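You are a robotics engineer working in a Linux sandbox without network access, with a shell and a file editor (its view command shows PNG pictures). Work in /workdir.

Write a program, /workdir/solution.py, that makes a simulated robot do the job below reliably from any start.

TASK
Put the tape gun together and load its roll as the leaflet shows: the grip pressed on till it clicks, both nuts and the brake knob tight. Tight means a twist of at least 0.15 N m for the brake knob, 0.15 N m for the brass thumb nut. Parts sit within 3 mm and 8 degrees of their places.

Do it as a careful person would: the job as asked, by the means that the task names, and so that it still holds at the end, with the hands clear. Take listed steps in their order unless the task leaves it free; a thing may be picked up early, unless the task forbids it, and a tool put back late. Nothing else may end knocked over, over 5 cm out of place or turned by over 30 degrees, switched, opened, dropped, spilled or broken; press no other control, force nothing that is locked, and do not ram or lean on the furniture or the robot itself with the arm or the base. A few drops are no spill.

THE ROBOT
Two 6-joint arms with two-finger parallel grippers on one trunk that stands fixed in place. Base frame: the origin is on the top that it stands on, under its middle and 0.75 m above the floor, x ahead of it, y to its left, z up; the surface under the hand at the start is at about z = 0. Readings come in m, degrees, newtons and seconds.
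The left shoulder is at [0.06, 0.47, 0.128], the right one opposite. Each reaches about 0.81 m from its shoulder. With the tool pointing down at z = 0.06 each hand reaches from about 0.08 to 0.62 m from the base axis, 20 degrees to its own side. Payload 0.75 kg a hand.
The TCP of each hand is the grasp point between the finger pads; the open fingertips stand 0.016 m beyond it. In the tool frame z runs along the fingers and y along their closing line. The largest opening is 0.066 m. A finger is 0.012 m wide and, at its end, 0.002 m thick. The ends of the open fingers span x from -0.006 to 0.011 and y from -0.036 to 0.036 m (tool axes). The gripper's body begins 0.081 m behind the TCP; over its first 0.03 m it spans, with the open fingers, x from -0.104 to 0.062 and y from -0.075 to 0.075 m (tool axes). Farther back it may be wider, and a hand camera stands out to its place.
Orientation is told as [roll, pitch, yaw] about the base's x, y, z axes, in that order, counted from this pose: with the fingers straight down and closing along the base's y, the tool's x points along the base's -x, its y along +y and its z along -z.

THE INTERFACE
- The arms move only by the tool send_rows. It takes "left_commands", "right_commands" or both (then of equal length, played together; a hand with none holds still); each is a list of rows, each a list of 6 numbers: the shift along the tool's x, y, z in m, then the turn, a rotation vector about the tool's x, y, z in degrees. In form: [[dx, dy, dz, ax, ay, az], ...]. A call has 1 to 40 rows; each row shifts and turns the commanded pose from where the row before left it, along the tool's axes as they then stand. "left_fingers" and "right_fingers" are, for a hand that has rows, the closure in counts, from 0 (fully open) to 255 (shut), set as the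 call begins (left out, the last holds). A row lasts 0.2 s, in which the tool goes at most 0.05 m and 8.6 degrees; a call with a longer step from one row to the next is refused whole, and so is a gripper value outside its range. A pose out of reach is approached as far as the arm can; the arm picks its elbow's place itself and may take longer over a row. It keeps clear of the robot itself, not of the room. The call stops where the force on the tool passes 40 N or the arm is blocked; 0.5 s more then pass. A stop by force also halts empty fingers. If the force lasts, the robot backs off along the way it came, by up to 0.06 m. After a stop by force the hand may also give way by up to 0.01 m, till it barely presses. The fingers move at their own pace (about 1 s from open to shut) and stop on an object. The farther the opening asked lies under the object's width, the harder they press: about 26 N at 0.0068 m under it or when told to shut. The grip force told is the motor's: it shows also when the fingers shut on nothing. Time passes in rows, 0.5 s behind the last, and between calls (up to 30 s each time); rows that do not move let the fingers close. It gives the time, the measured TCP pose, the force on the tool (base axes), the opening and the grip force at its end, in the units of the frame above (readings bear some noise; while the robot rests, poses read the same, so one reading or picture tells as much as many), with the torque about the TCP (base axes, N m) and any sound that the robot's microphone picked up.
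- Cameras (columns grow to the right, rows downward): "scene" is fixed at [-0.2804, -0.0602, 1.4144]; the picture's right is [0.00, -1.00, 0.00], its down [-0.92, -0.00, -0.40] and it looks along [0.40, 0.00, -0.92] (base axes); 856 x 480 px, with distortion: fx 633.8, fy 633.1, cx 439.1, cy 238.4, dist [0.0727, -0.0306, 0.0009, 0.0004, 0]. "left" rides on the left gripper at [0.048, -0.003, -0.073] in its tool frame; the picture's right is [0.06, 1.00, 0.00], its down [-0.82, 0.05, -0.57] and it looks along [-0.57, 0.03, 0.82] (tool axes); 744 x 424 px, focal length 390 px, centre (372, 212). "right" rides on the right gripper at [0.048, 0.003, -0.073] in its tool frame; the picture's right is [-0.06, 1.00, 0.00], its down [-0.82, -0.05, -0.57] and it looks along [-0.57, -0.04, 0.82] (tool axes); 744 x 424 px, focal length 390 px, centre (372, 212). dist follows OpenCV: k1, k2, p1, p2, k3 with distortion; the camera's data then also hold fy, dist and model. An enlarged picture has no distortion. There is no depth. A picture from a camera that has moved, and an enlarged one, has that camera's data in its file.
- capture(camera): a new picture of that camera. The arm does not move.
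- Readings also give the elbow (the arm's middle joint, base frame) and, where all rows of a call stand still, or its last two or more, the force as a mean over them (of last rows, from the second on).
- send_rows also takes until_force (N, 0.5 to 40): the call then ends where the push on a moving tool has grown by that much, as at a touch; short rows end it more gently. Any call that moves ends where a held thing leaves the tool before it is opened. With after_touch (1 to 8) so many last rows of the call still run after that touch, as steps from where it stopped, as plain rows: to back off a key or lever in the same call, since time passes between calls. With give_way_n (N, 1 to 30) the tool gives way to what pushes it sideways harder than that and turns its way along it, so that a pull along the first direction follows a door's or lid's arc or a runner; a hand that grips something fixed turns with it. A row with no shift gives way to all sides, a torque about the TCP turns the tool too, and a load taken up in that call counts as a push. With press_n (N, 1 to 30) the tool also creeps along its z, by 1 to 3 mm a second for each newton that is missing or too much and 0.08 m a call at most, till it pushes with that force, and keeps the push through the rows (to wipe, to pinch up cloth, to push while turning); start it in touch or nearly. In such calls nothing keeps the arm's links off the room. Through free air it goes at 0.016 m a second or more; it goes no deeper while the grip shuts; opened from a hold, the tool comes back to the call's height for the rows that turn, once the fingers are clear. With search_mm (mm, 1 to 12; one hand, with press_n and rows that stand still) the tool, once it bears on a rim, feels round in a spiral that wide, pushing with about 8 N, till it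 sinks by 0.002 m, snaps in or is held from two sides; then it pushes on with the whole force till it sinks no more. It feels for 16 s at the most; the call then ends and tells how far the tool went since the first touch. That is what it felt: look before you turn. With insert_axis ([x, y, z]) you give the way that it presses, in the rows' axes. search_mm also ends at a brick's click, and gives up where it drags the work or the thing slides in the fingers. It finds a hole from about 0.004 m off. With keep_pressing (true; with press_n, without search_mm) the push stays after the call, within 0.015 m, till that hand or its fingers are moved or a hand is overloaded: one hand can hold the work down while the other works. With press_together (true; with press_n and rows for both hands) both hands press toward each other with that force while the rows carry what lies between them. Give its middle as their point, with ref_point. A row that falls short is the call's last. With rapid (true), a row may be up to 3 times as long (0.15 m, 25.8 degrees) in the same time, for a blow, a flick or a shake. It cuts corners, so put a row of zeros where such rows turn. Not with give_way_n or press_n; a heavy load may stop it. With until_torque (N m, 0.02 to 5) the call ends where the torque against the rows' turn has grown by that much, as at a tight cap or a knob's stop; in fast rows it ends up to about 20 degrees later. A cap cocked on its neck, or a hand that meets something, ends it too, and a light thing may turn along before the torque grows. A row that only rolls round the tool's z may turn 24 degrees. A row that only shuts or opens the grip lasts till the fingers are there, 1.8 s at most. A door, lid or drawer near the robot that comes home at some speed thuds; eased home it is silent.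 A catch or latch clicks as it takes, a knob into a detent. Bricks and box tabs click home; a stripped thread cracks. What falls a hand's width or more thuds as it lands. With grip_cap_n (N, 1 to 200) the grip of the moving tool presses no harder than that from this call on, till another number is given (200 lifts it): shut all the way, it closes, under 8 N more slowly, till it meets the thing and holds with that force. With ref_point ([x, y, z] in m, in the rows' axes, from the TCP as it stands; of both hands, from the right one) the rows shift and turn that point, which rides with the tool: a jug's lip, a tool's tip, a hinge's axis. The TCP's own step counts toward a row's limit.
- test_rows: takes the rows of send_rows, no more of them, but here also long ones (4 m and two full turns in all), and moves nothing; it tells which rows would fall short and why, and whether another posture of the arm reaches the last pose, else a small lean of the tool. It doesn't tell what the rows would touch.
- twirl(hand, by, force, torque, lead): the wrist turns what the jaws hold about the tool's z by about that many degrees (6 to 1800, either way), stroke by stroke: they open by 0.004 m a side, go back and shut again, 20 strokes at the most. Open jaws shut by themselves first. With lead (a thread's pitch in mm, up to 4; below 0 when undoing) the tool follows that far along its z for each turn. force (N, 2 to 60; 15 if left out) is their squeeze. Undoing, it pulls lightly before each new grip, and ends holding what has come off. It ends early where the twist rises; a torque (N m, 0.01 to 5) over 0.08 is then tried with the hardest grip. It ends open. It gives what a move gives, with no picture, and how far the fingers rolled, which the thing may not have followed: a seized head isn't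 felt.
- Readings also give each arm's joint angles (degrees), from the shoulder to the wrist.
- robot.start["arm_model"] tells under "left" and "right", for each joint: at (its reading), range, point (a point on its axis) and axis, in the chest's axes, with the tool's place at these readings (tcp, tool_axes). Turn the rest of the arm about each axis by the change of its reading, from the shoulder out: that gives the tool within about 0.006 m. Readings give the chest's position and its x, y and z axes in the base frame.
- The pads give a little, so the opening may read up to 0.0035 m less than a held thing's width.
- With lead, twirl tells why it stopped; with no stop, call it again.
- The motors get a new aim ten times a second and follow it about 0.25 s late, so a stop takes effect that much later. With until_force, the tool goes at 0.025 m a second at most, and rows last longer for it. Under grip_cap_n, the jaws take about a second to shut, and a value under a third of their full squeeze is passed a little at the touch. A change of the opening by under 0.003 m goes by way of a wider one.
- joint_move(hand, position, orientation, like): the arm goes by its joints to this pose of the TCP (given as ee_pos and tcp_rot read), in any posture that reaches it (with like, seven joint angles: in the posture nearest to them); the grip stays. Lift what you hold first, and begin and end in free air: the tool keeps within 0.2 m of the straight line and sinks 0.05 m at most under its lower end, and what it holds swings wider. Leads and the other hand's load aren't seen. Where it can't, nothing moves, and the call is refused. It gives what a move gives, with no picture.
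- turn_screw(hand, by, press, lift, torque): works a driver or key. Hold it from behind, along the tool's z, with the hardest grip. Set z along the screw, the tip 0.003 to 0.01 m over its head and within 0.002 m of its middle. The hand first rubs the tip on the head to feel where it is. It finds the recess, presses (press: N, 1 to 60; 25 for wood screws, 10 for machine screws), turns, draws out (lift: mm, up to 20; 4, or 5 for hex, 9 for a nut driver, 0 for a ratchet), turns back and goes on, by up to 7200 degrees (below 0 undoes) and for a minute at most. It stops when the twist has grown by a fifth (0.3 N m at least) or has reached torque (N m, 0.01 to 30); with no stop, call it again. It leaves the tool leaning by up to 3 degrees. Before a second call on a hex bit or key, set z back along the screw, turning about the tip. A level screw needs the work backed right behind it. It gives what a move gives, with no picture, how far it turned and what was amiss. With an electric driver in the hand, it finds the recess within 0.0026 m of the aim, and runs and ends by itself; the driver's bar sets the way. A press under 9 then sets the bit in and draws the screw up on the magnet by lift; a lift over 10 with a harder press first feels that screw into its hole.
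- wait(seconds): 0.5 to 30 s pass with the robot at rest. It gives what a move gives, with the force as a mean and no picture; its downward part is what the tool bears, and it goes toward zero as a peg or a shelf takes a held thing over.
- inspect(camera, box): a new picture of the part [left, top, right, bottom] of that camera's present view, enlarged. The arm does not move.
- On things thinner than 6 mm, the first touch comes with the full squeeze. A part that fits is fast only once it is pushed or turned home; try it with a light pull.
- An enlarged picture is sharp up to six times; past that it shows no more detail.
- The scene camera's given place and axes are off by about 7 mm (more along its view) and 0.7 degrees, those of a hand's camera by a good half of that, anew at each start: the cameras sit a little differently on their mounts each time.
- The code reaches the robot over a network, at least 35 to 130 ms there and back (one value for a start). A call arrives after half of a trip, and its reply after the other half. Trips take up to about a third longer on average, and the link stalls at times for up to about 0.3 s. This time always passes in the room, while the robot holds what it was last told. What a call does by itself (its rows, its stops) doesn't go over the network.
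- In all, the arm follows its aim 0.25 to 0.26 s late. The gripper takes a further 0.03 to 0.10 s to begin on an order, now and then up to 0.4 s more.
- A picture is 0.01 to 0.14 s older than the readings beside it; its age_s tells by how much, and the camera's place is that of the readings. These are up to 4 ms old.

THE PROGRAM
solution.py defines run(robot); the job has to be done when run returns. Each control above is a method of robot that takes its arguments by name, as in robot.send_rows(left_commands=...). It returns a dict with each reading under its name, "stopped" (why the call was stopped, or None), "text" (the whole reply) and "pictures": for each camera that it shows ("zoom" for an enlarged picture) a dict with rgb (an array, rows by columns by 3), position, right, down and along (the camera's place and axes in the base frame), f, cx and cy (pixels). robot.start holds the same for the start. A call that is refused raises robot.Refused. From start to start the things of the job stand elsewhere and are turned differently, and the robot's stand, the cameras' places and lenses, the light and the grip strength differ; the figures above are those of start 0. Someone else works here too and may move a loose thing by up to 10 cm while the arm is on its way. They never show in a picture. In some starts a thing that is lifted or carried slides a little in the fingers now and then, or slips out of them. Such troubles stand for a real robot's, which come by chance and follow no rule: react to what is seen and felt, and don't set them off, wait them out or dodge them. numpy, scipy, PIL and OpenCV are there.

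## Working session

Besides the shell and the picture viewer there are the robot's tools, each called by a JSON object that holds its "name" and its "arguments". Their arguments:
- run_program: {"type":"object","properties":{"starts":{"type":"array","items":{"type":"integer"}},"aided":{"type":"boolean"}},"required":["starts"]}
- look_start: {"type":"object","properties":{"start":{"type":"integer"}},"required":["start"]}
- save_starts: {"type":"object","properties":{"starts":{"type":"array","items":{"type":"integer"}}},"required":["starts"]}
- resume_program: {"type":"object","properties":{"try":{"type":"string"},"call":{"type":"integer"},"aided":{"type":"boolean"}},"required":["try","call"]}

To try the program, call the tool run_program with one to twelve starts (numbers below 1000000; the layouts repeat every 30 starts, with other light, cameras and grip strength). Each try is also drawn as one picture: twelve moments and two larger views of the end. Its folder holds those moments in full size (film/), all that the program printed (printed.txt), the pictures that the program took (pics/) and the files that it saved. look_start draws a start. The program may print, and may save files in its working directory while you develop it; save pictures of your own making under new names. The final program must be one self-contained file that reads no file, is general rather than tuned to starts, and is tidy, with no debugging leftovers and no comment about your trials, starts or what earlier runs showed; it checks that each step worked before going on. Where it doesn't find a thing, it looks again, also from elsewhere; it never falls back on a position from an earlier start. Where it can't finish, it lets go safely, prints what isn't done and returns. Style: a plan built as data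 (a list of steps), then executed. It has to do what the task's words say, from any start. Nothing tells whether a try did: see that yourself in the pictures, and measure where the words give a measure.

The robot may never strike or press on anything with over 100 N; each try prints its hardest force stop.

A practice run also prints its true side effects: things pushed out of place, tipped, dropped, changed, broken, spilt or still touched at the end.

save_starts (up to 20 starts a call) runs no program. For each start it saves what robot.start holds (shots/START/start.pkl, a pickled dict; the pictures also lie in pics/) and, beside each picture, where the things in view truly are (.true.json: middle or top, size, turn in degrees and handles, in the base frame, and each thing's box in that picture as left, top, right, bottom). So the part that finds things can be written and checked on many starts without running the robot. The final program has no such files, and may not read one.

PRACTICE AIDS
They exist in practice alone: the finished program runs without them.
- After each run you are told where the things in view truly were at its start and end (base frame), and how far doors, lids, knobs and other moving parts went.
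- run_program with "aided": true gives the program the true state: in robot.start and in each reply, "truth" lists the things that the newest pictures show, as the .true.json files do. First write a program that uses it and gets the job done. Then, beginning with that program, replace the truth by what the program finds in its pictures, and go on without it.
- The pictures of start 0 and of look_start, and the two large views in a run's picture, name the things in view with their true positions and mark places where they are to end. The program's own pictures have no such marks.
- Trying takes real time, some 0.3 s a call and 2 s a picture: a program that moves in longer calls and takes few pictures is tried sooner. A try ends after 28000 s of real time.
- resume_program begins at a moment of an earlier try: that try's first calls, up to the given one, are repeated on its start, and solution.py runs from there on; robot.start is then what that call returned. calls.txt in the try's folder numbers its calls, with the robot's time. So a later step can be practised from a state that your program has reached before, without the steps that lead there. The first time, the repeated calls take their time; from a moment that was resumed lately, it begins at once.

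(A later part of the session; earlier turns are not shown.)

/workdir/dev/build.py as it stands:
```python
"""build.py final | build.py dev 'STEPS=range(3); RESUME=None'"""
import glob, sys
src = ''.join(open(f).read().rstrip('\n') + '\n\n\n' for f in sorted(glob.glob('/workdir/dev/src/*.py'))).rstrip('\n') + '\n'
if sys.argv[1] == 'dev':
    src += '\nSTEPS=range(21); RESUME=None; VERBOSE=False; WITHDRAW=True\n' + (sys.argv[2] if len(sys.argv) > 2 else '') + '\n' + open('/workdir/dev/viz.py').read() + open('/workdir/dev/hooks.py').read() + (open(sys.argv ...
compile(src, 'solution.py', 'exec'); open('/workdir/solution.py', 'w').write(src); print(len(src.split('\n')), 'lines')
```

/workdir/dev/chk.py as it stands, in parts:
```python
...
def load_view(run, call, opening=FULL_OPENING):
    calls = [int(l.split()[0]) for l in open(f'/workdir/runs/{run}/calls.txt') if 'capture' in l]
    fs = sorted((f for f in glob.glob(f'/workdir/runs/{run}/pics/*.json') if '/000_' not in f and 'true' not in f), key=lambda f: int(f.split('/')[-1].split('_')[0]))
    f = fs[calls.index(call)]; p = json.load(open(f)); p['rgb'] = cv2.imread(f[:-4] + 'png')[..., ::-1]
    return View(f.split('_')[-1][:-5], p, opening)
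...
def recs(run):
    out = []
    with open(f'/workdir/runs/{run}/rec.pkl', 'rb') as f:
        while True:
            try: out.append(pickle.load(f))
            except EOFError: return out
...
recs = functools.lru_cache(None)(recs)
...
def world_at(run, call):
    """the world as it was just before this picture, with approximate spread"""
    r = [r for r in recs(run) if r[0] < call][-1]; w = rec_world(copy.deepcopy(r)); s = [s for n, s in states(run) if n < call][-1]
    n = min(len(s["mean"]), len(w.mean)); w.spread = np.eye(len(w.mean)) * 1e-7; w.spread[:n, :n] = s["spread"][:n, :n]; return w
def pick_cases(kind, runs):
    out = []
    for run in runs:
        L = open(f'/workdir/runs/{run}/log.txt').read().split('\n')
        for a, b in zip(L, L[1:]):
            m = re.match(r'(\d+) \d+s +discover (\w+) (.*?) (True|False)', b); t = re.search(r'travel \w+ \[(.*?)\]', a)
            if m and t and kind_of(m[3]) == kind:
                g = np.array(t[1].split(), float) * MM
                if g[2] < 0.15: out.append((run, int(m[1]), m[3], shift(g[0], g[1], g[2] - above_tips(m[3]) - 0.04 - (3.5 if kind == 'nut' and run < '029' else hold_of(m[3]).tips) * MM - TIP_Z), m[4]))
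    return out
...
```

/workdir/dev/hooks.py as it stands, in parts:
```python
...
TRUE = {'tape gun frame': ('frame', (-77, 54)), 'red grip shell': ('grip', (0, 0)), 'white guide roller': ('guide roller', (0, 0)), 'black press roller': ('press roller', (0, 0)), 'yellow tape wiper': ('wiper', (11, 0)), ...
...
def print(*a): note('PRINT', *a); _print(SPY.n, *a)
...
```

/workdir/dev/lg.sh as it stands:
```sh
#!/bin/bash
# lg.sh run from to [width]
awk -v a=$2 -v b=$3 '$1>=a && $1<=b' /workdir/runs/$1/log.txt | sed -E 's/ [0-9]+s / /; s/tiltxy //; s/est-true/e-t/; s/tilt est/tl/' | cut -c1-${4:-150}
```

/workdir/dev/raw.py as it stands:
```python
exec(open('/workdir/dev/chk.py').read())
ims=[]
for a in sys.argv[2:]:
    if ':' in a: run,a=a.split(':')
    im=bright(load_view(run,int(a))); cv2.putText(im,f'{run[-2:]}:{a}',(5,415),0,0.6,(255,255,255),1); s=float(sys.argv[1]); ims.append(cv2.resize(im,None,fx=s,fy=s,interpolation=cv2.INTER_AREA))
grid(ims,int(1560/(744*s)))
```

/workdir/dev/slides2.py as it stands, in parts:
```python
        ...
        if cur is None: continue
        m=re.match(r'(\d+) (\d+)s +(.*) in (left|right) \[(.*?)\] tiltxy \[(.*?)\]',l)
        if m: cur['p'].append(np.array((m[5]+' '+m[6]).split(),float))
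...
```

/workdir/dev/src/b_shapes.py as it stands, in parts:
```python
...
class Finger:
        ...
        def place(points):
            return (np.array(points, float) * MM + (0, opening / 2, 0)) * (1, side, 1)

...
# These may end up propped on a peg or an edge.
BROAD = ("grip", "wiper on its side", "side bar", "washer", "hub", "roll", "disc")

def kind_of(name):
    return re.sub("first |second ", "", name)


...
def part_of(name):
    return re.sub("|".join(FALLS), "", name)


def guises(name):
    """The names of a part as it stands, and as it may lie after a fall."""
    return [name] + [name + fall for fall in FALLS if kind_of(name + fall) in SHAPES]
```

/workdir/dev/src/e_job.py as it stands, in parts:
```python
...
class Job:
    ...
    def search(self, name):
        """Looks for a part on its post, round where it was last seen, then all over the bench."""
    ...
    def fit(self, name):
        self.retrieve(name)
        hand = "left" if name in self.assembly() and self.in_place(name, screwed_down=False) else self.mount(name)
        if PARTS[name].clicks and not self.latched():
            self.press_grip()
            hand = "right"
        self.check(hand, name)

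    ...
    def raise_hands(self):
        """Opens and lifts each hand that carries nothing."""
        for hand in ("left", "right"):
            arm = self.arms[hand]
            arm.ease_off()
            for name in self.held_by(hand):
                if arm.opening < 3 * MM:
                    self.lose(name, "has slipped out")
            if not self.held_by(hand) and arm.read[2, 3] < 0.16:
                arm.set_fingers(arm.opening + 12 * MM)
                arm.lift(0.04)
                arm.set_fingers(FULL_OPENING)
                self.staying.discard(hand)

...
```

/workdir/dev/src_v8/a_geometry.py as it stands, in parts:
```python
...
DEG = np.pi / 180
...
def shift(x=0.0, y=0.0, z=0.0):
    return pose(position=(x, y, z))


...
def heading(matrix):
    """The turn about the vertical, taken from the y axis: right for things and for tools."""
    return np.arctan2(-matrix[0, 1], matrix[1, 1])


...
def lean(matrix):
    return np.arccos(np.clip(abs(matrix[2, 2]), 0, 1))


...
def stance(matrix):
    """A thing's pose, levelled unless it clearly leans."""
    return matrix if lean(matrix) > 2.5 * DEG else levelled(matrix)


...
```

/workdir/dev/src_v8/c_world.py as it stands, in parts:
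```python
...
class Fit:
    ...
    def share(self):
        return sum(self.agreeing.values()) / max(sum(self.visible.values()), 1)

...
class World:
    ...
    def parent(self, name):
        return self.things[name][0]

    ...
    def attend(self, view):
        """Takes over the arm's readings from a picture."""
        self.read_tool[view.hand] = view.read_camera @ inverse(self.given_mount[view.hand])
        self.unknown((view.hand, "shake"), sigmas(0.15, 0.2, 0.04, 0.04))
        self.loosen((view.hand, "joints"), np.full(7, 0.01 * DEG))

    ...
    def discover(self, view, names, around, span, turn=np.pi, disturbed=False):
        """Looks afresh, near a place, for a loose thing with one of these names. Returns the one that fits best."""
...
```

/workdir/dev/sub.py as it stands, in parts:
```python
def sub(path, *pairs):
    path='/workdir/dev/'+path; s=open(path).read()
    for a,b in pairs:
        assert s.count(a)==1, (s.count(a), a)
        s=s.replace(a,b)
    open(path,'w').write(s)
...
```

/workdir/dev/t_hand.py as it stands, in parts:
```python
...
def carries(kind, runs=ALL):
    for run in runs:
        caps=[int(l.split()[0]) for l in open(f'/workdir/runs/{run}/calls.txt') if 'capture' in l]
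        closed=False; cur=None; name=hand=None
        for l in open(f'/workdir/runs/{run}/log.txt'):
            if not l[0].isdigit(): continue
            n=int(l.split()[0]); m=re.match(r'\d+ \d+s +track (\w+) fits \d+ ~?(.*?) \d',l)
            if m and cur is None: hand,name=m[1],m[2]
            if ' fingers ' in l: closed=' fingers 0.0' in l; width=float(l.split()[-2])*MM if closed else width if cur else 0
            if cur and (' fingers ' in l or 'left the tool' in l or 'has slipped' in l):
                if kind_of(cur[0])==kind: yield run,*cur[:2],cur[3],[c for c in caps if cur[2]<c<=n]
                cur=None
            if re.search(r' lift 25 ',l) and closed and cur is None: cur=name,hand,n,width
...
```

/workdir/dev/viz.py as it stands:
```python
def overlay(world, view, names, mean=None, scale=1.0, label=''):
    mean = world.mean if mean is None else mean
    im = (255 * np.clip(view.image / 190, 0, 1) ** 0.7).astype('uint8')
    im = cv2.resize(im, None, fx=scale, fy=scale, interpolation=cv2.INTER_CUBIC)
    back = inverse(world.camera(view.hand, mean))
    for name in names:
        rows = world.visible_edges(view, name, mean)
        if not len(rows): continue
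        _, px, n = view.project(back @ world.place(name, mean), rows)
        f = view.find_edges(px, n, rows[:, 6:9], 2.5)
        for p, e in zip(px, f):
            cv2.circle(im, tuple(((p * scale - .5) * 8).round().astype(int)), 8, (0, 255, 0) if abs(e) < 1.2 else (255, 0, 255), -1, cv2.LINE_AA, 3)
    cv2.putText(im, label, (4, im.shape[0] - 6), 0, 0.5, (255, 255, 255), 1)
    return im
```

{"name": "run_program", "arguments": {"starts": [0,1,3,4,6,7,9,10], "aided": true}}

```text
start 0: the program ran to its end; ended at 341 s after 208 calls; force stops 0; side effects: none; picture: runs/036_start0/film.png
truly, at the start (base frame, m): tape gun frame middle [0.26, 0.008, 0.048], turned -99.0 degrees; green brake washer middle [0.332, 0.205, 0.018], turned -98.0 degrees; orange roll hub middle [0.209, 0.232, 0.035], turned -98.0 degrees; brown tape roll middle [0.336, 0.33, 0.032], turned -98.0 degrees; white retaining disc middle [0.221, 0.361, 0.013], turned -98.0 degrees; brake spring middle [0.198, -0.328, 0.014], turned -91.0 degrees; black press roller middle [0.374, -0.182, 0.034], turned -91.0 degrees; white guide roller middle [0.373, -0.237, 0.034], turned -91.0 degrees; yellow tape wiper middle [0.363, -0.326, 0.034], turned -91.0 degrees; blue side bar middle [0.3, -0.2, 0.019], turned -91.0 degrees; brake knob middle [0.197, -0.275, 0.016], turned -91.0 degrees; brass thumb nut middle [0.201, -0.168, 0.015], turned -91.0 degrees; brass thumb nut middle [0.2, -0.218, 0.015], turned -91.0 degrees; red grip shell middle [0.257, -0.306, 0.016], turned -91.0 degrees; roller board middle [0.284, -0.255, 0.011], turned -91.0 degrees; gashed adapter box lid middle [0.586, 0.049, 0.048], turned to -0.0 degrees (shut 0.0, open 170.0)
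truly, at the end (base frame, m): tape gun frame middle [0.261, 0.008, 0.048], turned -99.0 degrees; green brake washer middle [0.332, 0.205, 0.018], turned -98.0 degrees; orange roll hub middle [0.209, 0.232, 0.035], turned -98.0 degrees; brown tape roll middle [0.336, 0.33, 0.032], turned -98.0 degrees; white retaining disc middle [0.221, 0.361, 0.013], turned -98.0 degrees; brake spring middle [0.198, -0.328, 0.014], turned -91.0 degrees; black press roller middle [0.374, -0.182, 0.034], turned -91.0 degrees; white guide roller middle [0.373, -0.237, 0.034], turned -91.0 degrees; yellow tape wiper middle [0.216, 0.108, 0.03], turned -98.0 degrees; blue side bar middle [0.3, -0.199, 0.019], turned -90.0 degrees; brake knob middle [0.197, -0.275, 0.016], turned -91.0 degrees; brass thumb nut middle [0.201, -0.168, 0.015], turned -91.0 degrees; brass thumb nut middle [0.2, -0.218, 0.015], turned -91.0 degrees; red grip shell middle [0.256, -0.308, 0.016], turned -90.0 degrees; reel board middle [0.278, 0.288, 0.012], turned -98.0 degrees; roller board middle [0.284, -0.255, 0.011], turned -91.0 degrees
truly, parts that move: gashed adapter box lid turns from 0 (shut) to 170 (open) degrees: -0 at the start, -0 to -0 on the way, -0 at the end
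59 wiper: dropped
208 wiper OK [(0, [0.216, 0.108, 0.03])]

start 1: the program ran to its end; ended at 273 s after 161 calls; force stops 0; side effects: none; picture: runs/036_start1/film.png
truly, at the start (base frame, m): tape gun frame middle [0.311, 0.014, 0.048], turned -87.0 degrees; green brake washer middle [0.37, 0.206, 0.018], turned -88.0 degrees; orange roll hub middle [0.245, 0.212, 0.035], turned -88.0 degrees; brown tape roll middle [0.353, 0.331, 0.032], turned -88.0 degrees; white retaining disc middle [0.235, 0.342, 0.013], turned -88.0 degrees; brake spring middle [0.2, -0.34, 0.014], turned -90.0 degrees; black press roller middle [0.373, -0.19, 0.034], turned -90.0 degrees; white guide roller middle [0.373, -0.245, 0.034], turned -90.0 degrees; yellow tape wiper middle [0.365, -0.334, 0.034], turned -90.0 degrees; blue side bar middle [0.299, -0.21, 0.019], turned -90.0 degrees; brake knob middle [0.198, -0.287, 0.016], turned -90.0 degrees; brass thumb nut middle [0.2, -0.18, 0.015], turned -90.0 degrees; brass thumb nut middle [0.2, -0.23, 0.015], turned -90.0 degrees; red grip shell middle [0.259, -0.317, 0.016], turned -90.0 degrees; roller board middle [0.285, -0.265, 0.011], turned -90.0 degrees; tape gun leaflet middle [0.526, -0.344, 0.133], turned -88.0 degrees
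truly, at the end (base frame, m): tape gun frame middle [0.311, 0.014, 0.048], turned -87.0 degrees; green brake washer middle [0.37, 0.206, 0.018], turned -88.0 degrees; orange roll hub middle [0.245, 0.212, 0.035], turned -88.0 degrees; brown tape roll middle [0.353, 0.331, 0.032], turned -88.0 degrees; white retaining disc middle [0.235, 0.342, 0.013], turned -88.0 degrees; brake spring middle [0.2, -0.34, 0.014], turned -90.0 degrees; black press roller middle [0.373, -0.19, 0.034], turned -90.0 degrees; white guide roller middle [0.373, -0.245, 0.034], turned -90.0 degrees; yellow tape wiper middle [0.247, 0.103, 0.03], turned -86.0 degrees; blue side bar middle [0.299, -0.21, 0.019], turned -90.0 degrees; brake knob middle [0.198, -0.287, 0.016], turned -90.0 degrees; brass thumb nut middle [0.2, -0.18, 0.015], turned -90.0 degrees; brass thumb nut middle [0.2, -0.23, 0.015], turned -90.0 degrees; red grip shell middle [0.259, -0.317, 0.016], turned -90.0 degrees; reel board middle [0.303, 0.279, 0.012], turned -88.0 degrees; roller board middle [0.285, -0.265, 0.011], turned -90.0 degrees
61 wiper: dropped
161 wiper OK [(0, [0.247, 0.103, 0.03])]

start 3: the program ran to its end; ended at 239 s after 156 calls; force stops 0; side effects: none; picture: runs/036_start3/film.png
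truly, at the start (base frame, m): tape gun frame middle [0.282, -0.012, 0.048], turned -84.0 degrees; green brake washer middle [0.35, 0.184, 0.018], turned -97.0 degrees; orange roll hub middle [0.227, 0.209, 0.035], turned -97.0 degrees; brown tape roll middle [0.352, 0.31, 0.032], turned -97.0 degrees; white retaining disc middle [0.236, 0.338, 0.013], turned -97.0 degrees; brake spring middle [0.196, -0.334, 0.014], turned -92.0 degrees; black press roller middle [0.375, -0.191, 0.034], turned -92.0 degrees; white guide roller middle [0.373, -0.246, 0.034], turned -92.0 degrees; yellow tape wiper middle [0.361, -0.335, 0.034], turned -92.0 degrees; blue side bar middle [0.3, -0.208, 0.019], turned -92.0 degrees; brake knob middle [0.196, -0.281, 0.016], turned -92.0 degrees; brass thumb nut middle [0.202, -0.174, 0.015], turned -92.0 degrees; brass thumb nut middle [0.2, -0.224, 0.015], turned -92.0 degrees; red grip shell middle [0.256, -0.313, 0.016], turned -92.0 degrees; roller board middle [0.284, -0.262, 0.011], turned -92.0 degrees; reel board middle [0.294, 0.266, 0.012], turned -97.0 degrees
truly, at the end (base frame, m): tape gun frame middle [0.282, -0.012, 0.048], turned -84.0 degrees; green brake washer middle [0.35, 0.184, 0.018], turned -97.0 degrees; orange roll hub middle [0.227, 0.209, 0.035], turned -97.0 degrees; brown tape roll middle [0.352, 0.31, 0.032], turned -97.0 degrees; white retaining disc middle [0.236, 0.338, 0.013], turned -97.0 degrees; brake spring middle [0.196, -0.334, 0.014], turned -92.0 degrees; white guide roller middle [0.373, -0.246, 0.034], turned -92.0 degrees; yellow tape wiper middle [0.213, 0.073, 0.03], turned -84.0 degrees; blue side bar middle [0.3, -0.208, 0.019], turned -92.0 degrees; brake knob middle [0.196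, -0.281, 0.016], turned -92.0 degrees; brass thumb nut middle [0.202, -0.174, 0.015], turned -92.0 degrees; brass thumb nut middle [0.2, -0.224, 0.015], turned -92.0 degrees; red grip shell middle [0.256, -0.313, 0.016], turned -92.0 degrees; reel board middle [0.294, 0.266, 0.012], turned -97.0 degrees; roller board middle [0.284, -0.262, 0.011], turned -92.0 degrees; gashed adapter box lid middle [0.586, 0.049, 0.048], turned to -0.0 degrees (shut 0.0, open 170.0)
truly, parts that move: gashed adapter box lid turns from 0 (shut) to 170 (open) degrees: -0 at the start, -0 to -0 on the way, -0 at the end
52 wiper: dropped
156 wiper OK [(0, [0.213, 0.073, 0.03])]

start 4: the program ran to its end; ended at 244 s after 122 calls; force stops 0; side effects: none; picture: runs/036_start4/film.png
truly, at the start (base frame, m): tape gun frame middle [0.258, 0.001, 0.048], turned -94.0 degrees; green brake washer middle [0.319, 0.195, 0.018], turned -100.0 degrees; orange roll hub middle [0.198, 0.227, 0.035], turned -100.0 degrees; brown tape roll middle [0.328, 0.321, 0.032], turned -100.0 degrees; white retaining disc middle [0.215, 0.356, 0.013], turned -100.0 degrees; brake spring middle [0.199, -0.329, 0.014], turned -93.0 degrees; black press roller middle [0.379, -0.188, 0.034], turned -93.0 degrees; white guide roller middle [0.377, -0.243, 0.034], turned -93.0 degrees; yellow tape wiper middle [0.364, -0.332, 0.034], turned -93.0 degrees; blue side bar middle [0.304, -0.204, 0.019], turned -93.0 degrees; brake knob middle [0.2, -0.276, 0.016], turned -93.0 degrees; brass thumb nut middle [0.207, -0.169, 0.015], turned -93.0 degrees; brass thumb nut middle [0.205, -0.219, 0.015], turned -93.0 degrees; red grip shell middle [0.259, -0.309, 0.016], turned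 -93.0 degrees; roller board middle [0.288, -0.258, 0.011], turned -93.0 degrees; reel board middle [0.268, 0.281, 0.012], turned -100.0 degrees
truly, at the end (base frame, m): tape gun frame middle [0.258, 0.001, 0.048], turned -94.0 degrees; green brake washer middle [0.319, 0.195, 0.018], turned -100.0 degrees; orange roll hub middle [0.198, 0.227, 0.035], turned -100.0 degrees; brown tape roll middle [0.328, 0.321, 0.032], turned -100.0 degrees; white retaining disc middle [0.215, 0.356, 0.013], turned -100.0 degrees; brake spring middle [0.199, -0.329, 0.014], turned -93.0 degrees; black press roller middle [0.379, -0.188, 0.034], turned -93.0 degrees; white guide roller middle [0.377, -0.243, 0.034], turned -93.0 degrees; yellow tape wiper middle [0.263, -0.082, 0.017], turned -106.0 degrees; blue side bar middle [0.304, -0.204, 0.019], turned -93.0 degrees; brake knob middle [0.2, -0.276, 0.016], turned -93.0 degrees; brass thumb nut middle [0.207, -0.169, 0.015], turned -93.0 degrees; brass thumb nut middle [0.205, -0.219, 0.015], turned -93.0 degrees; red grip shell middle [0.259, -0.309, 0.016], turned -93.0 degrees; roller board middle [0.288, -0.258, 0.011], turned -93.0 degrees; reel board middle [0.268, 0.281, 0.012], turned -100.0 degrees
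54 wiper: dropped
74 wiper: the wiper is not where it was
90 wiper: the wiper is not where it was
106 wiper: the wiper is not where it was
122 wiper: the wiper is not where it was
122 wiper FAILED [(71, [0.263, -0.082, 0.017])]

start 6: the program ran to its end; ended at 261 s after 161 calls; force stops 0; side effects: none; picture: runs/036_start6/film.png
truly, at the start (base frame, m): tape gun frame middle [0.298, 0.016, 0.048], turned -88.0 degrees; green brake washer middle [0.347, 0.196, 0.018], turned -91.0 degrees; orange roll hub middle [0.222, 0.209, 0.035], turned -91.0 degrees; brown tape roll middle [0.337, 0.321, 0.032], turned -91.0 degrees; white retaining disc middle [0.219, 0.339, 0.013], turned -91.0 degrees; brake spring middle [0.199, -0.33, 0.014], turned -92.0 degrees; black press roller middle [0.377, -0.187, 0.034], turned -92.0 degrees; white guide roller middle [0.375, -0.242, 0.034], turned -92.0 degrees; yellow tape wiper middle [0.364, -0.33, 0.034], turned -92.0 degrees; blue side bar middle [0.303, -0.204, 0.019], turned -92.0 degrees; brake knob middle [0.199, -0.277, 0.016], turned -92.0 degrees; brass thumb nut middle [0.205, -0.17, 0.015], turned -92.0 degrees; brass thumb nut middle [0.203, -0.22, 0.015], turned -92.0 degrees; red grip shell middle [0.259, -0.309, 0.016], turned -92.0 degrees; roller board middle [0.287, -0.258, 0.011], turned -92.0 degrees; tape gun leaflet middle [0.531, -0.25, 0.133], turned -92.0 degrees
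truly, at the end (base frame, m): tape gun frame middle [0.298, 0.017, 0.048], turned -89.0 degrees; green brake washer middle [0.347, 0.196, 0.018], turned -91.0 degrees; orange roll hub middle [0.222, 0.209, 0.035], turned -91.0 degrees; brown tape roll middle [0.337, 0.321, 0.032], turned -91.0 degrees; white retaining disc middle [0.219, 0.339, 0.013], turned -91.0 degrees; brake spring middle [0.199, -0.33, 0.014], turned -92.0 degrees; black press roller middle [0.377, -0.187, 0.034], turned -92.0 degrees; white guide roller middle [0.375, -0.242, 0.034], turned -92.0 degrees; yellow tape wiper middle [0.237, 0.108, 0.03], turned -88.0 degrees; blue side bar middle [0.303, -0.204, 0.019], turned -92.0 degrees; brake knob middle [0.199, -0.277, 0.016], turned -92.0 degrees; brass thumb nut middle [0.205, -0.17, 0.015], turned -92.0 degrees; brass thumb nut middle [0.203, -0.22, 0.015], turned -92.0 degrees; red grip shell middle [0.259, -0.309, 0.016], turned -92.0 degrees; reel board middle [0.284, 0.272, 0.012], turned -91.0 degrees; roller board middle [0.287, -0.258, 0.011], turned -92.0 degrees
56 wiper: dropped
161 wiper OK [(0, [0.237, 0.108, 0.03])]

start 7: the program ran to its end; ended at 1038 s after 330 calls; force stops 0; side effects: none; picture: runs/036_start7/film.png
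truly, at the start (base frame, m): tape gun frame middle [0.277, 0.008, 0.048], turned -78.0 degrees; green brake washer middle [0.346, 0.21, 0.018], turned -91.0 degrees; orange roll hub middle [0.221, 0.222, 0.035], turned -91.0 degrees; brown tape roll middle [0.335, 0.335, 0.032], turned -91.0 degrees; white retaining disc middle [0.218, 0.352, 0.013], turned -91.0 degrees; black press roller middle [0.364, -0.186, 0.034], turned -93.0 degrees; white guide roller middle [0.361, -0.241, 0.034], turned -93.0 degrees; yellow tape wiper middle [0.349, -0.329, 0.034], turned -93.0 degrees; blue side bar middle [0.289, -0.202, 0.019], turned -93.0 degrees; brake knob middle [0.185, -0.275, 0.016], turned -93.0 degrees; brass thumb nut middle [0.189, -0.218, 0.015], turned -93.0 degrees; red grip shell middle [0.244, -0.307, 0.016], turned -93.0 degrees; roller board middle [0.273, -0.257, 0.011], turned -93.0 degrees; tape gun leaflet middle [0.544, -0.26, 0.133], turned -98.0 degrees; reel board middle [0.283, 0.286, 0.012], turned -91.0 degrees; flat adapter box lid middle [0.587, 0.166, 0.048], turned to -0.0 degrees (shut 0.0, open 170.0)
truly, at the end (base frame, m): tape gun frame middle [0.277, 0.008, 0.048], turned -78.0 degrees; green brake washer middle [0.346, 0.21, 0.018], turned -91.0 degrees; orange roll hub middle [0.221, 0.222, 0.035], turned -91.0 degrees; brown tape roll middle [0.335, 0.335, 0.032], turned -91.0 degrees; white retaining disc middle [0.218, 0.352, 0.013], turned -91.0 degrees; brake spring middle [0.184, -0.328, 0.014], turned -93.0 degrees; black press roller middle [0.364, -0.186, 0.034], turned -93.0 degrees; white guide roller middle [0.361, -0.241, 0.034], turned -93.0 degrees; yellow tape wiper middle [0.223, -0.15, 0.041], turned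 -90.0 degrees; blue side bar middle [0.289, -0.203, 0.019], turned -93.0 degrees; brake knob middle [0.185, -0.275, 0.016], turned -93.0 degrees; brass thumb nut middle [0.188, -0.168, 0.015], turned -93.0 degrees; brass thumb nut middle [0.189, -0.218, 0.015], turned -93.0 degrees; red grip shell middle [0.244, -0.307, 0.016], turned -93.0 degrees; reel board middle [0.283, 0.286, 0.012], turned -91.0 degrees; packing tape roll middle [0.326, 0.5, 0.024], turned -73.0 degrees
truly, parts that move: flat adapter box lid turns from 0 (shut) to 170 (open) degrees: -0 at the start, -0 to -0 on the way, -0 at the end; free end of the full spare tape roll turns from -10 (shut) to 178 (open) degrees: 0 at the start, 0 to 0 on the way, 0 at the end; gashed adapter box lid turns from 0 (shut) to 170 (open) degrees: -0 at the start, -0 to -0 on the way, -0 at the end; long box lid turns from 0 (shut) to 170 (open) degrees: -0 at the start, -0 to -0 on the way, -0 at the end; small flat box lid turns from 0 (shut) to 170 (open) degrees: -0 at the start, -0 to -0 on the way, -0 at the end; free end of the packing tape roll turns from -10 (shut) to 178 (open) degrees: 0 at the start, 0 to 0 on the way, 0 at the end
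37 wiper: the wiper is not where it was
76 wiper: dropped
160 wiper: the wiper is nowhere to be seen
245 wiper: the wiper is nowhere to be seen
330 wiper: the wiper is nowhere to be seen
330 wiper FAILED [(17, [0.223, -0.15, 0.041])]

start 9: the program ran to its end; ended at 306 s after 204 calls; force stops 0; side effects: none; picture: runs/036_start9/film.png
truly, at the start (base frame, m): tape gun frame middle [0.283, 0.013, 0.048], turned -94.0 degrees; green brake washer middle [0.389, 0.204, 0.018], turned -90.0 degrees; orange roll hub middle [0.264, 0.215, 0.035], turned -90.0 degrees; brown tape roll middle [0.377, 0.329, 0.032], turned -90.0 degrees; white retaining disc middle [0.259, 0.345, 0.013], turned -90.0 degrees; brake spring middle [0.179, -0.342, 0.014], turned -87.0 degrees; black press roller middle [0.345, -0.184, 0.034], turned -87.0 degrees; white guide roller middle [0.347, -0.239, 0.034], turned -87.0 degrees; yellow tape wiper middle [0.343, -0.329, 0.034], turned -87.0 degrees; blue side bar middle [0.272, -0.208, 0.019], turned -87.0 degrees; brake knob middle [0.174, -0.289, 0.016], turned -87.0 degrees; brass thumb nut middle [0.172, -0.182, 0.015], turned -87.0 degrees; brass thumb nut middle [0.174, -0.232, 0.015], turned -87.0 degrees; red grip shell middle [0.237, -0.316, 0.016], turned -87.0 degrees; roller board middle [0.26, -0.263, 0.011], turned -87.0 degrees; reel board middle [0.324, 0.279, 0.012], turned -90.0 degrees
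truly, at the end (base frame, m): tape gun frame middle [0.282, 0.015, 0.048], turned -95.0 degrees; green brake washer middle [0.389, 0.204, 0.018], turned -90.0 degrees; orange roll hub middle [0.264, 0.215, 0.035], turned -90.0 degrees; brown tape roll middle [0.377, 0.329, 0.032], turned -90.0 degrees; white retaining disc middle [0.259, 0.345, 0.013], turned -90.0 degrees; brake spring middle [0.179, -0.342, 0.014], turned -87.0 degrees; black press roller middle [0.345, -0.184, 0.034], turned -87.0 degrees; white guide roller middle [0.347, -0.239, 0.034], turned -87.0 degrees; yellow tape wiper middle [0.231, 0.112, 0.03], turned -95.0 degrees; blue side bar middle [0.272, -0.208, 0.019], turned -87.0 degrees; brake knob middle [0.174, -0.289, 0.016], turned -87.0 degrees; brass thumb nut middle [0.172, -0.182, 0.015], turned -87.0 degrees; brass thumb nut middle [0.174, -0.232, 0.015], turned -87.0 degrees; red grip shell middle [0.237, -0.316, 0.016], turned -87.0 degrees; reel board middle [0.324, 0.279, 0.012], turned -90.0 degrees; roller board middle [0.26, -0.263, 0.011], turned -87.0 degrees
52 wiper: dropped
204 wiper OK [(0, [0.231, 0.112, 0.03])]

start 10: the program ran to its end; ended at 277 s after 174 calls; force stops 0; side effects: none; picture: runs/036_start10/film.png
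truly, at the start (base frame, m): tape gun frame middle [0.255, -0.005, 0.048], turned -89.0 degrees; green brake washer middle [0.367, 0.198, 0.018], turned -95.0 degrees; orange roll hub middle [0.244, 0.219, 0.035], turned -95.0 degrees; brown tape roll middle [0.365, 0.324, 0.032], turned -95.0 degrees; white retaining disc middle [0.248, 0.349, 0.013], turned -95.0 degrees; black press roller middle [0.354, -0.19, 0.034], turned -89.0 degrees; white guide roller middle [0.355, -0.245, 0.034], turned -89.0 degrees; yellow tape wiper middle [0.349, -0.335, 0.034], turned -89.0 degrees; blue side bar middle [0.281, -0.212, 0.019], turned -89.0 degrees; brake knob middle [0.181, -0.29, 0.016], turned -89.0 degrees; brass thumb nut middle [0.181, -0.183, 0.015], turned -89.0 degrees; brass thumb nut middle [0.182, -0.233, 0.015], turned -89.0 degrees; red grip shell middle [0.242, -0.319, 0.016], turned -89.0 degrees; roller board middle [0.268, -0.267, 0.011], turned -89.0 degrees; gashed adapter box lid middle [0.586, 0.049, 0.048], turned to -0.0 degrees (shut 0.0, open 170.0); reel board middle [0.309, 0.278, 0.012], turned -95.0 degrees
truly, at the end (base frame, m): tape gun frame middle [0.255, -0.003, 0.048], turned -90.0 degrees; green brake washer middle [0.367, 0.198, 0.018], turned -95.0 degrees; orange roll hub middle [0.244, 0.219, 0.035], turned -95.0 degrees; brown tape roll middle [0.365, 0.324, 0.032], turned -95.0 degrees; white retaining disc middle [0.248, 0.349, 0.013], turned -95.0 degrees; black press roller middle [0.354, -0.19, 0.034], turned -89.0 degrees; white guide roller middle [0.355, -0.245, 0.034], turned -89.0 degrees; yellow tape wiper middle [0.196, 0.089, 0.03], turned -90.0 degrees; blue side bar middle [0.281, -0.212, 0.019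], turned -89.0 degrees; brake knob middle [0.181, -0.29, 0.016], turned -89.0 degrees; brass thumb nut middle [0.181, -0.183, 0.015], turned -89.0 degrees; brass thumb nut middle [0.182, -0.233, 0.015], turned -89.0 degrees; red grip shell middle [0.242, -0.319, 0.016], turned -89.0 degrees; reel board middle [0.309, 0.278, 0.012], turned -95.0 degrees; roller board middle [0.268, -0.267, 0.011], turned -89.0 degrees; tape gun leaflet middle [0.554, -0.33, 0.133], turned -88.0 degrees
truly, parts that move: gashed adapter box lid turns from 0 (shut) to 170 (open) degrees: -0 at the start, -0 to -0 on the way, -0 at the end
58 wiper: dropped
174 wiper OK [(0, [0.196, 0.089, 0.03])]
```

```bash
cd /workdir; dev/lg.sh 036_start7 14 19 150 | grep -i wiper; dev/lg.sh 036_start7 35 50 150 | grep -v "discover.*False\|fingers"; echo; dev/lg.sh 036_start4 62 74 150 | grep "wiper\|travel"; echo; dev/lg.sh 036_start7 78 100 130 | grep "wiper"; python3 dev/raw.py 0.6 036_start7:37 86 036_start4:68 74
```

```text
17 discover right wiper True 0.92/140 [351.1 -333.9 7.5] e-t [2.7 6.1 -0.5] tl 0.0 true 0 yaw -93.0
35 discover right wiper True 0.94/144 [352.5 -340.4 7.9] e-t [4.1 -0.4 -0.1] tl 0.2 true 0 yaw -93.0
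36 approach miss [-4.6 -0.9 -4.2] turn [-0. 0.7 0.1] push 1.0 aside [1.5 -0.6] w 66.0 F [0. -0.6 1.2]
37 track right fits 2 ~wiper 0.02/3, right 0.96/77
37 wiper in None [352.5 -340.4 7.9] [0.1 0.1] yaw -92.1 e-t [51. -35.5 -0.1] tl 0.2 true 0 yaw -98.0
37 PRINT wiper: the wiper is not where it was
41 lift 40 z 143.0 push -13.7
44 travel right [217.8 23.7 163.7] yaw 0 floor 100 miss [-0.2 1.5 6.9]
45 track right fits 1 frame 0.95/238
45 frame in None [315.3 92.8 0.] [-0. -0.] yaw -77.7 e-t [1.5 -1.8 0.] tl 0.0 true 0 yaw -78.0
46 travel right [317.2 -328.9 178.4] yaw -0 floor 103 miss [-2.5 -2.6 9.6]
47 discover right wiper True 0.99/149 [304.8 -305.6 8.1] e-t [3.3 -0.7 0.1] tl 0.4 true 0 yaw -98.0
48 travel right [253.5 -298.6 109.8] yaw -0 floor 86 miss [0.3 1.3 5.7]
49 discover right wiper True 0.99/150 [304.7 -305.5 7.8] e-t [3.3 -0.6 -0.2] tl 0.4 true 0 yaw -98.0
50 travel right [277.1 -261.8 111.1] yaw -50 floor 87 miss [2.6 2.4 3.7]

63 travel right [170.2 -97.1 185.2] yaw -0 floor 101 miss [-0.1 -1.8 15.9]
64 discover right wiper on its side True 0.74/86 [258.4 -84.6 17.8] e-t [-1.6 8. 35.8] tl 33.0 true 71 yaw -106.0
65 travel right [203.4 -79.8 116.9] yaw -0 floor 93 miss [0.2 0.9 14.]
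66 discover right wiper False [0.27/38, 0.69/80] 
67 travel right [226.7 -39.3 125.2] yaw -50 floor 101 miss [2.3 2.6 5.7]
68 discover right wiper False [0.26/40, 0.67/86] 
69 travel right [213.2 -116.3 117.5] yaw 40 floor 101 miss [1.3 0.7 11.6]
70 discover right wiper on its side True 0.76/85 [262. -84.2 12.9] e-t [2. 8.3 30.9] tl 23.7 true 71 yaw -106.0
71 travel right [267.9 -30.1 124.5] yaw -95 floor 100 miss [2.3 1.5 5.5]
72 discover right wiper on its side True 0.80/100 [261.7 -82.3 22.5] e-t [1.8 10.3 40.5] tl 32.4 true 71 yaw -106.0
73 travel right [250.1 -71.1 121.1] yaw 107 floor 100 miss [0.2 2.1 16.6]
74 discover right wiper on its side False [0.51/44] 
74 PRINT wiper: the wiper is not where it was

86 discover right wiper True 0.80/121 [220.5 -162.6 10.4] e-t [-2.5 -1.6 2.4] tl 1.8 true 17 yaw -90.0
88 discover right wiper False [0.58/91, 0.26/31] 
90 discover right wiper False [0.36/52, 0.44/47] 
92 discover right wiper False [0.29/41, 0.26/33] 
94 discover right wiper False [0.39/48, 0.38/46] 
96 discover right wiper False [0.00/0, 0.61/44] 
98 discover right wiper False [0.46/59, 0.44/50] 
100 discover right wiper False [0.28/34, 0.58/68] 
```

View /tmp/s.png

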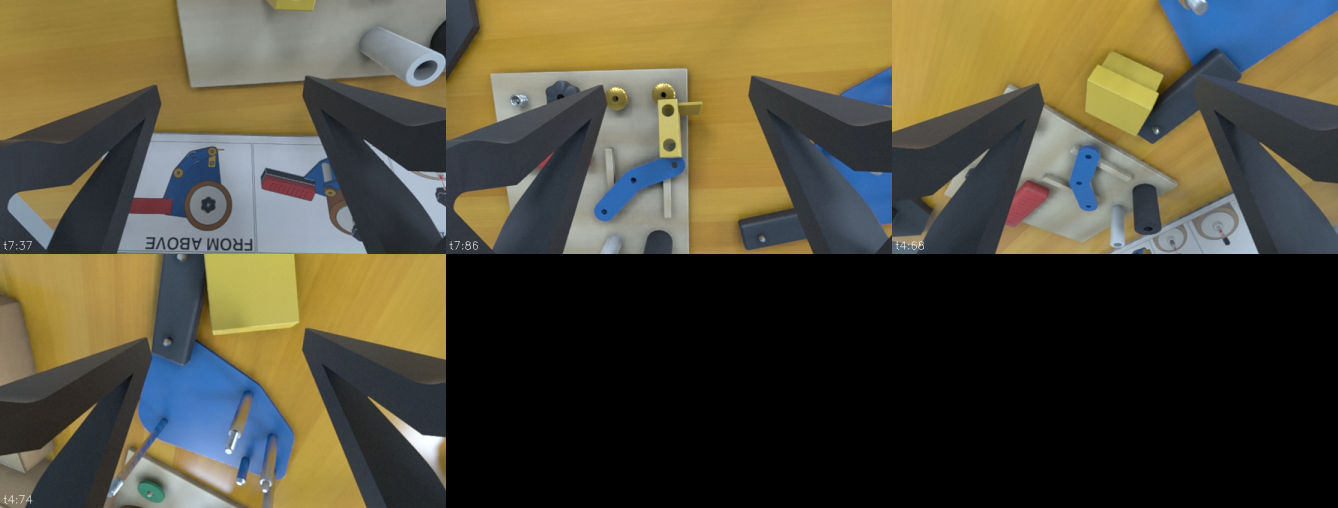

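```bash
cd /workdir; cat > /tmp/e.py <<'EOF'
exec(open('/workdir/dev/sub.py').read())
sub('src/b_shapes.py',('BROAD = ("grip", "wiper on its side",','BROAD = ("grip", "wiper", "wiper on its side",'))
EOF
python3 /tmp/e.py; cat > /tmp/w3.py <<'EOF'
exec(open('/workdir/dev/chk.py').read())
run='036_start7'
for call in (86,88,90,92):
    v=load_view(run,call); w=world_at(run,call); w.attend(v); w.things.pop('wiper',None); t=time.time()
    g=w.discover(v,guises('wiper'),shift(0.22,-0.16,0.008),0.03,disturbed=True)
    print(call,g,g and (round(w.fit(v,[g],3).share(),2),np.round(w.place(g)[:3,3]*1e3),round(lean(w.place(g))/DEG),round(heading(w.place(g))/DEG)))
res=[]
for run,call,name,around,old in pick_cases('wiper',[r for r in sorted(os.listdir('/workdir/runs')) if r[:3] in ('032','033','036')]):
    w=world_at(run,call); v=load_view(run,call); w.attend(v)
    if name not in w.things or w.parent(name) is not None: continue
    ok=w.discover(v,[name],stance(w.place(name)),.02,15*DEG,True)
    res.append((run[-2:],call,ok and round(w.fit(v,[name],3).share(),2),round(lean(w.place(name))/DEG,1)))
print(len(res),[r for r in res if not r[2] or r[2]<0.88 or r[3]>1.5])
EOF
time python3 /tmp/w3.py
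```

```text
86 wiper (np.float64(0.92), array([ 233., -163.,   16.]), 18, 91)
88 wiper (np.float64(0.97), array([ 233., -162.,   16.]), 17, -90)
90 wiper (np.float64(0.96), array([ 233., -162.,   16.]), 17, 90)
92 wiper (np.float64(0.97), array([ 233., -163.,   16.]), 17, -90)
87 [('t1', 75, None, np.float64(0.2)), ('t7', 88, np.float64(0.98), np.float64(17.3)), ('t7', 90, None, np.float64(1.8)), ('t7', 92, np.float64(0.97), np.float64(17.5)), ('t7', 125, np.float64(0.87), np.float64(11.2)), ('t7', 127, np.float64(0.9), np.float64(6.8)), ('t7', 129, None, np.float64(1.4)), ('t7', 131, None, np.float64(1.4)), ('t7', 133, None, np.float64(1.4)), ('t7', 135, None, np.float64(1.4)), ('t7', 137, None, np.float64(1.4)), ('t7', 139, None, np.float64(1.4)), ('t7', 141, None, np.float64(1.4)), ('t7', 143, None, np.float64(1.4)), ('t7', 145, None, np.float64(1.4)), ('t7', 148, None, np.float64(1.4)), ('t7', 150, None, np.float64(1.4)), ('t7', 152, None, np.float64(1.4)), ('t7', 154, None, np.float64(1.4)), ('t7', 156, None, np.float64(1.4)), ('t7', 158, None, np.float64(1.4)), ('t7', 160, None, np.float64(1.4)), ('t7', 174, np.float64(0.98), np.float64(17.2)), ('t7', 176, None, np.float64(1.8)), ('t7', 178, np.float64(0.98), np.float64(17.4)), ('t7', 259, np.float64(0.98), np.float64(17.2)), ('t7', 261, None, np.float64(1.7)), ('t7', 263, np.float64(0.99), np.float64(17.4)), ('t7', 295, np.float64(0.86), np.float64(11.0)), ('t7', 297, np.float64(0.9), np.float64(6.4)), ('t7', 299, np.float64(0.89), np.float64(15.4)), ('t7', 301, None, np.float64(1.5)), ('t7', 303, None, np.float64(1.5)), ('t7', 305, np.float64(0.69), np.float64(11.6))]
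real	0m31.144s
user	0m58.307s
sys	0m0.375s
```

```bash
cd /workdir; cat > /tmp/sl.py <<'EOF'
exec(open('/workdir/dev/chk.py').read())
for run in [r for r in sorted(os.listdir('/workdir/runs')) if r[:3] in ('020','023','025','028','029','030','031','032','033')]:
    try: L=open(f'/workdir/runs/{run}/log.txt').read().split('\n'); R=recs(run)
    except Exception: continue
    for i,l in enumerate(L):
        if 'PRINT' in l and ('left the tool' in l or 'slipped out' in l):
            n=int(l.split()[0]); prev=[x for x in L[:i] if re.search(r' in (left|right) ',x)][-1:]
            name=prev and re.match(r'\d+ \d+s +(.*?) in (left|right)',prev[0])[1]
            if not name: continue
            acts=[re.sub(r'^\d+ \d+s +','',x).split()[0] for x in L[max(0,i-6):i] if x and x[0].isdigit()]
            k=kind_of(part_of(name)); after=[t for r in R if n<r[0]<n+40 for t in (r[5] or []) if t['name'] in TRUE and TRUE[t['name']][0]==k and not(k=='nut' and abs(t['centre'][2]-0.069)<0.002)]
            a=sorted({(tuple(np.round(np.array(t['centre'])*1e3).astype(int).tolist()),t['tilt']) for t in after[:3]})
            print(run,n,name,[x for x in acts if x in('lift','travel','approach','sink','settle')][-2:],a[:2])
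EOF
python3 /tmp/sl.py
```

```text
020_start30 487 second nut ['settle', 'lift'] [((190, -126, 7), 0)]
020_start39 515 second nut ['settle', 'lift'] [((170, 139, 7), 180)]
025_start43 266 wiper ['approach'] [((227, 79, 30), 0)]
025_start53 340 first nut ['lift', 'lift'] [((189, -181, 15), 0), ((190, -231, 15), 0)]
028_start55 808 disc ['lift', 'lift'] [((264, 136, 11), 4)]
028_start57 482 second nut ['lift', 'lift'] [((202, -69, 7), 180)]
028_start61 742 hub ['lift', 'lift'] [((320, 137, 35), 0)]
028_start61 828 roll ['lift', 'lift'] [((343, 290, 32), 0)]
028_start62 536 second nut ['settle', 'lift'] [((192, -158, 15), 0)]
028_start62 604 second nut ['lift', 'lift'] [((142, -104, 7), 180)]
031_start66 96 guide roller ['lift', 'lift'] [((372, -244, 34), 0)]
032_start80 786 roll ['lift', 'lift'] [((296, 211, 32), 0)]
032_start82 815 roll ['lift', 'lift'] [((290, 237, 32), 0)]
032_start83 313 side bar ['lift', 'lift'] [((284, -213, 19), 0)]
032_start83 780 hub ['lift', 'lift'] [((217, 210, 35), 0)]
033_start93 818 disc ['lift', 'lift'] [((267, 213, 20), 10)]
```

```bash
cd /workdir; cp -r dev/src dev/src_v9; python3 dev/build.py final; python3 dev/lint.py solution.py | grep -v "unused local"; diff dev/final_v8.py solution.py; grep -n "#" solution.py | grep -v "# ---" | cut -c1-150
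```

```text
1920 lines
long lines []
456a457,460
>     "wiper on its side": Shape(
>         Paint(12, 16.6, (0.2, -1.05), -0.1),
>         Prism(rectangle(-26.1, -24.8, 26.1, 24.8), 0, 16.6, step=2.5, soft=0.3, crease=0.5, foot=0.7),
>         Prism(rectangle(-23.6, -21.8, 23.7, -19.5), 16.3, 38, step=2.5, foot=0), period=360),
459c463,464
< BROAD = ("grip", "side bar", "washer", "hub", "roll", "disc")     # these may end up propped on a peg or an edge
---
> # These may end up propped on a peg or an edge.
> BROAD = ("grip", "wiper", "wiper on its side", "side bar", "washer", "hub", "roll", "disc")
1143a1149
>     "wiper on its side": Hold(49.6, 5, spot=(14, 0)),
1354,1355c1360,1363
<             verdicts.append(self.spot(view, name, stance(world.place(self.guise(name))), 0.02))
<             if verdicts[-1] and verdicts[-1] in verdicts[:-1]:
---
>             found = self.spot(view, name, stance(world.place(self.guise(name))), 0.02)
>             turn = heading(world.place(found))
>             if found and any(other == found and abs(wrapped(turn - before, shape_of(found).period or DEG)) < 30 * DEG
>                              for other, before in verdicts):
1357c1365,1366
<             if verdicts == [None] * 3:
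---
>             verdicts.append((found, turn))
>             if [other for other, _ in verdicts] == [None] * 3:
123:TIP_Z = 0.016          # the fingertips beyond the TCP
124:TIP_X = 0.003          # the middle of their width
156:# How the colour steps at an outline, inside less outside; ANY takes every step.
164:STEEL = (-0.7, 0, 0.7)     # coils are full of edges: of these, the outermost one counts
367:# The frame has its origin under the axle and its x along the handle.
436:    # Parts that have fallen over; on its side, a part has its top toward x.
463:# These may end up propped on a peg or an edge.
486:BENCH_END = 0.48       # beyond this stand the leaflet, with its drawings of the parts, and boxes
487:BOARD_TOP = 0.008      # the parts are laid out on grey boards; the bench is yellow
879:SAG = 0.024            # how far under its aim the tool may stay on the way up
881:GIVE = np.array([0, 4, 2.5, 0, 0, 0]) * 1e-3           # how the joints yield to a light push, in radians for a N m
882:SHAKE = np.array([0.25, 0, -0.5, 0.6, 0.7, 0]) * DEG   # joint swings that just overcome the friction
1152:# A fallen part is taken with the hand leaning one way and set down with it leaning the other way.
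1157:# The fingertips on the grip: in its middle to press it on, and at its end, leaning out of the
1158:# other hand's way, to hold the frame down.
1168:TIGHT = 0.15           # N m
1169:HOLD_DOWN = 18         # N
1215:        self.staying = set()      # hands that are parked or hold the frame
1216:        self.disturbed = set()    # kinds of parts that may have fallen over
```

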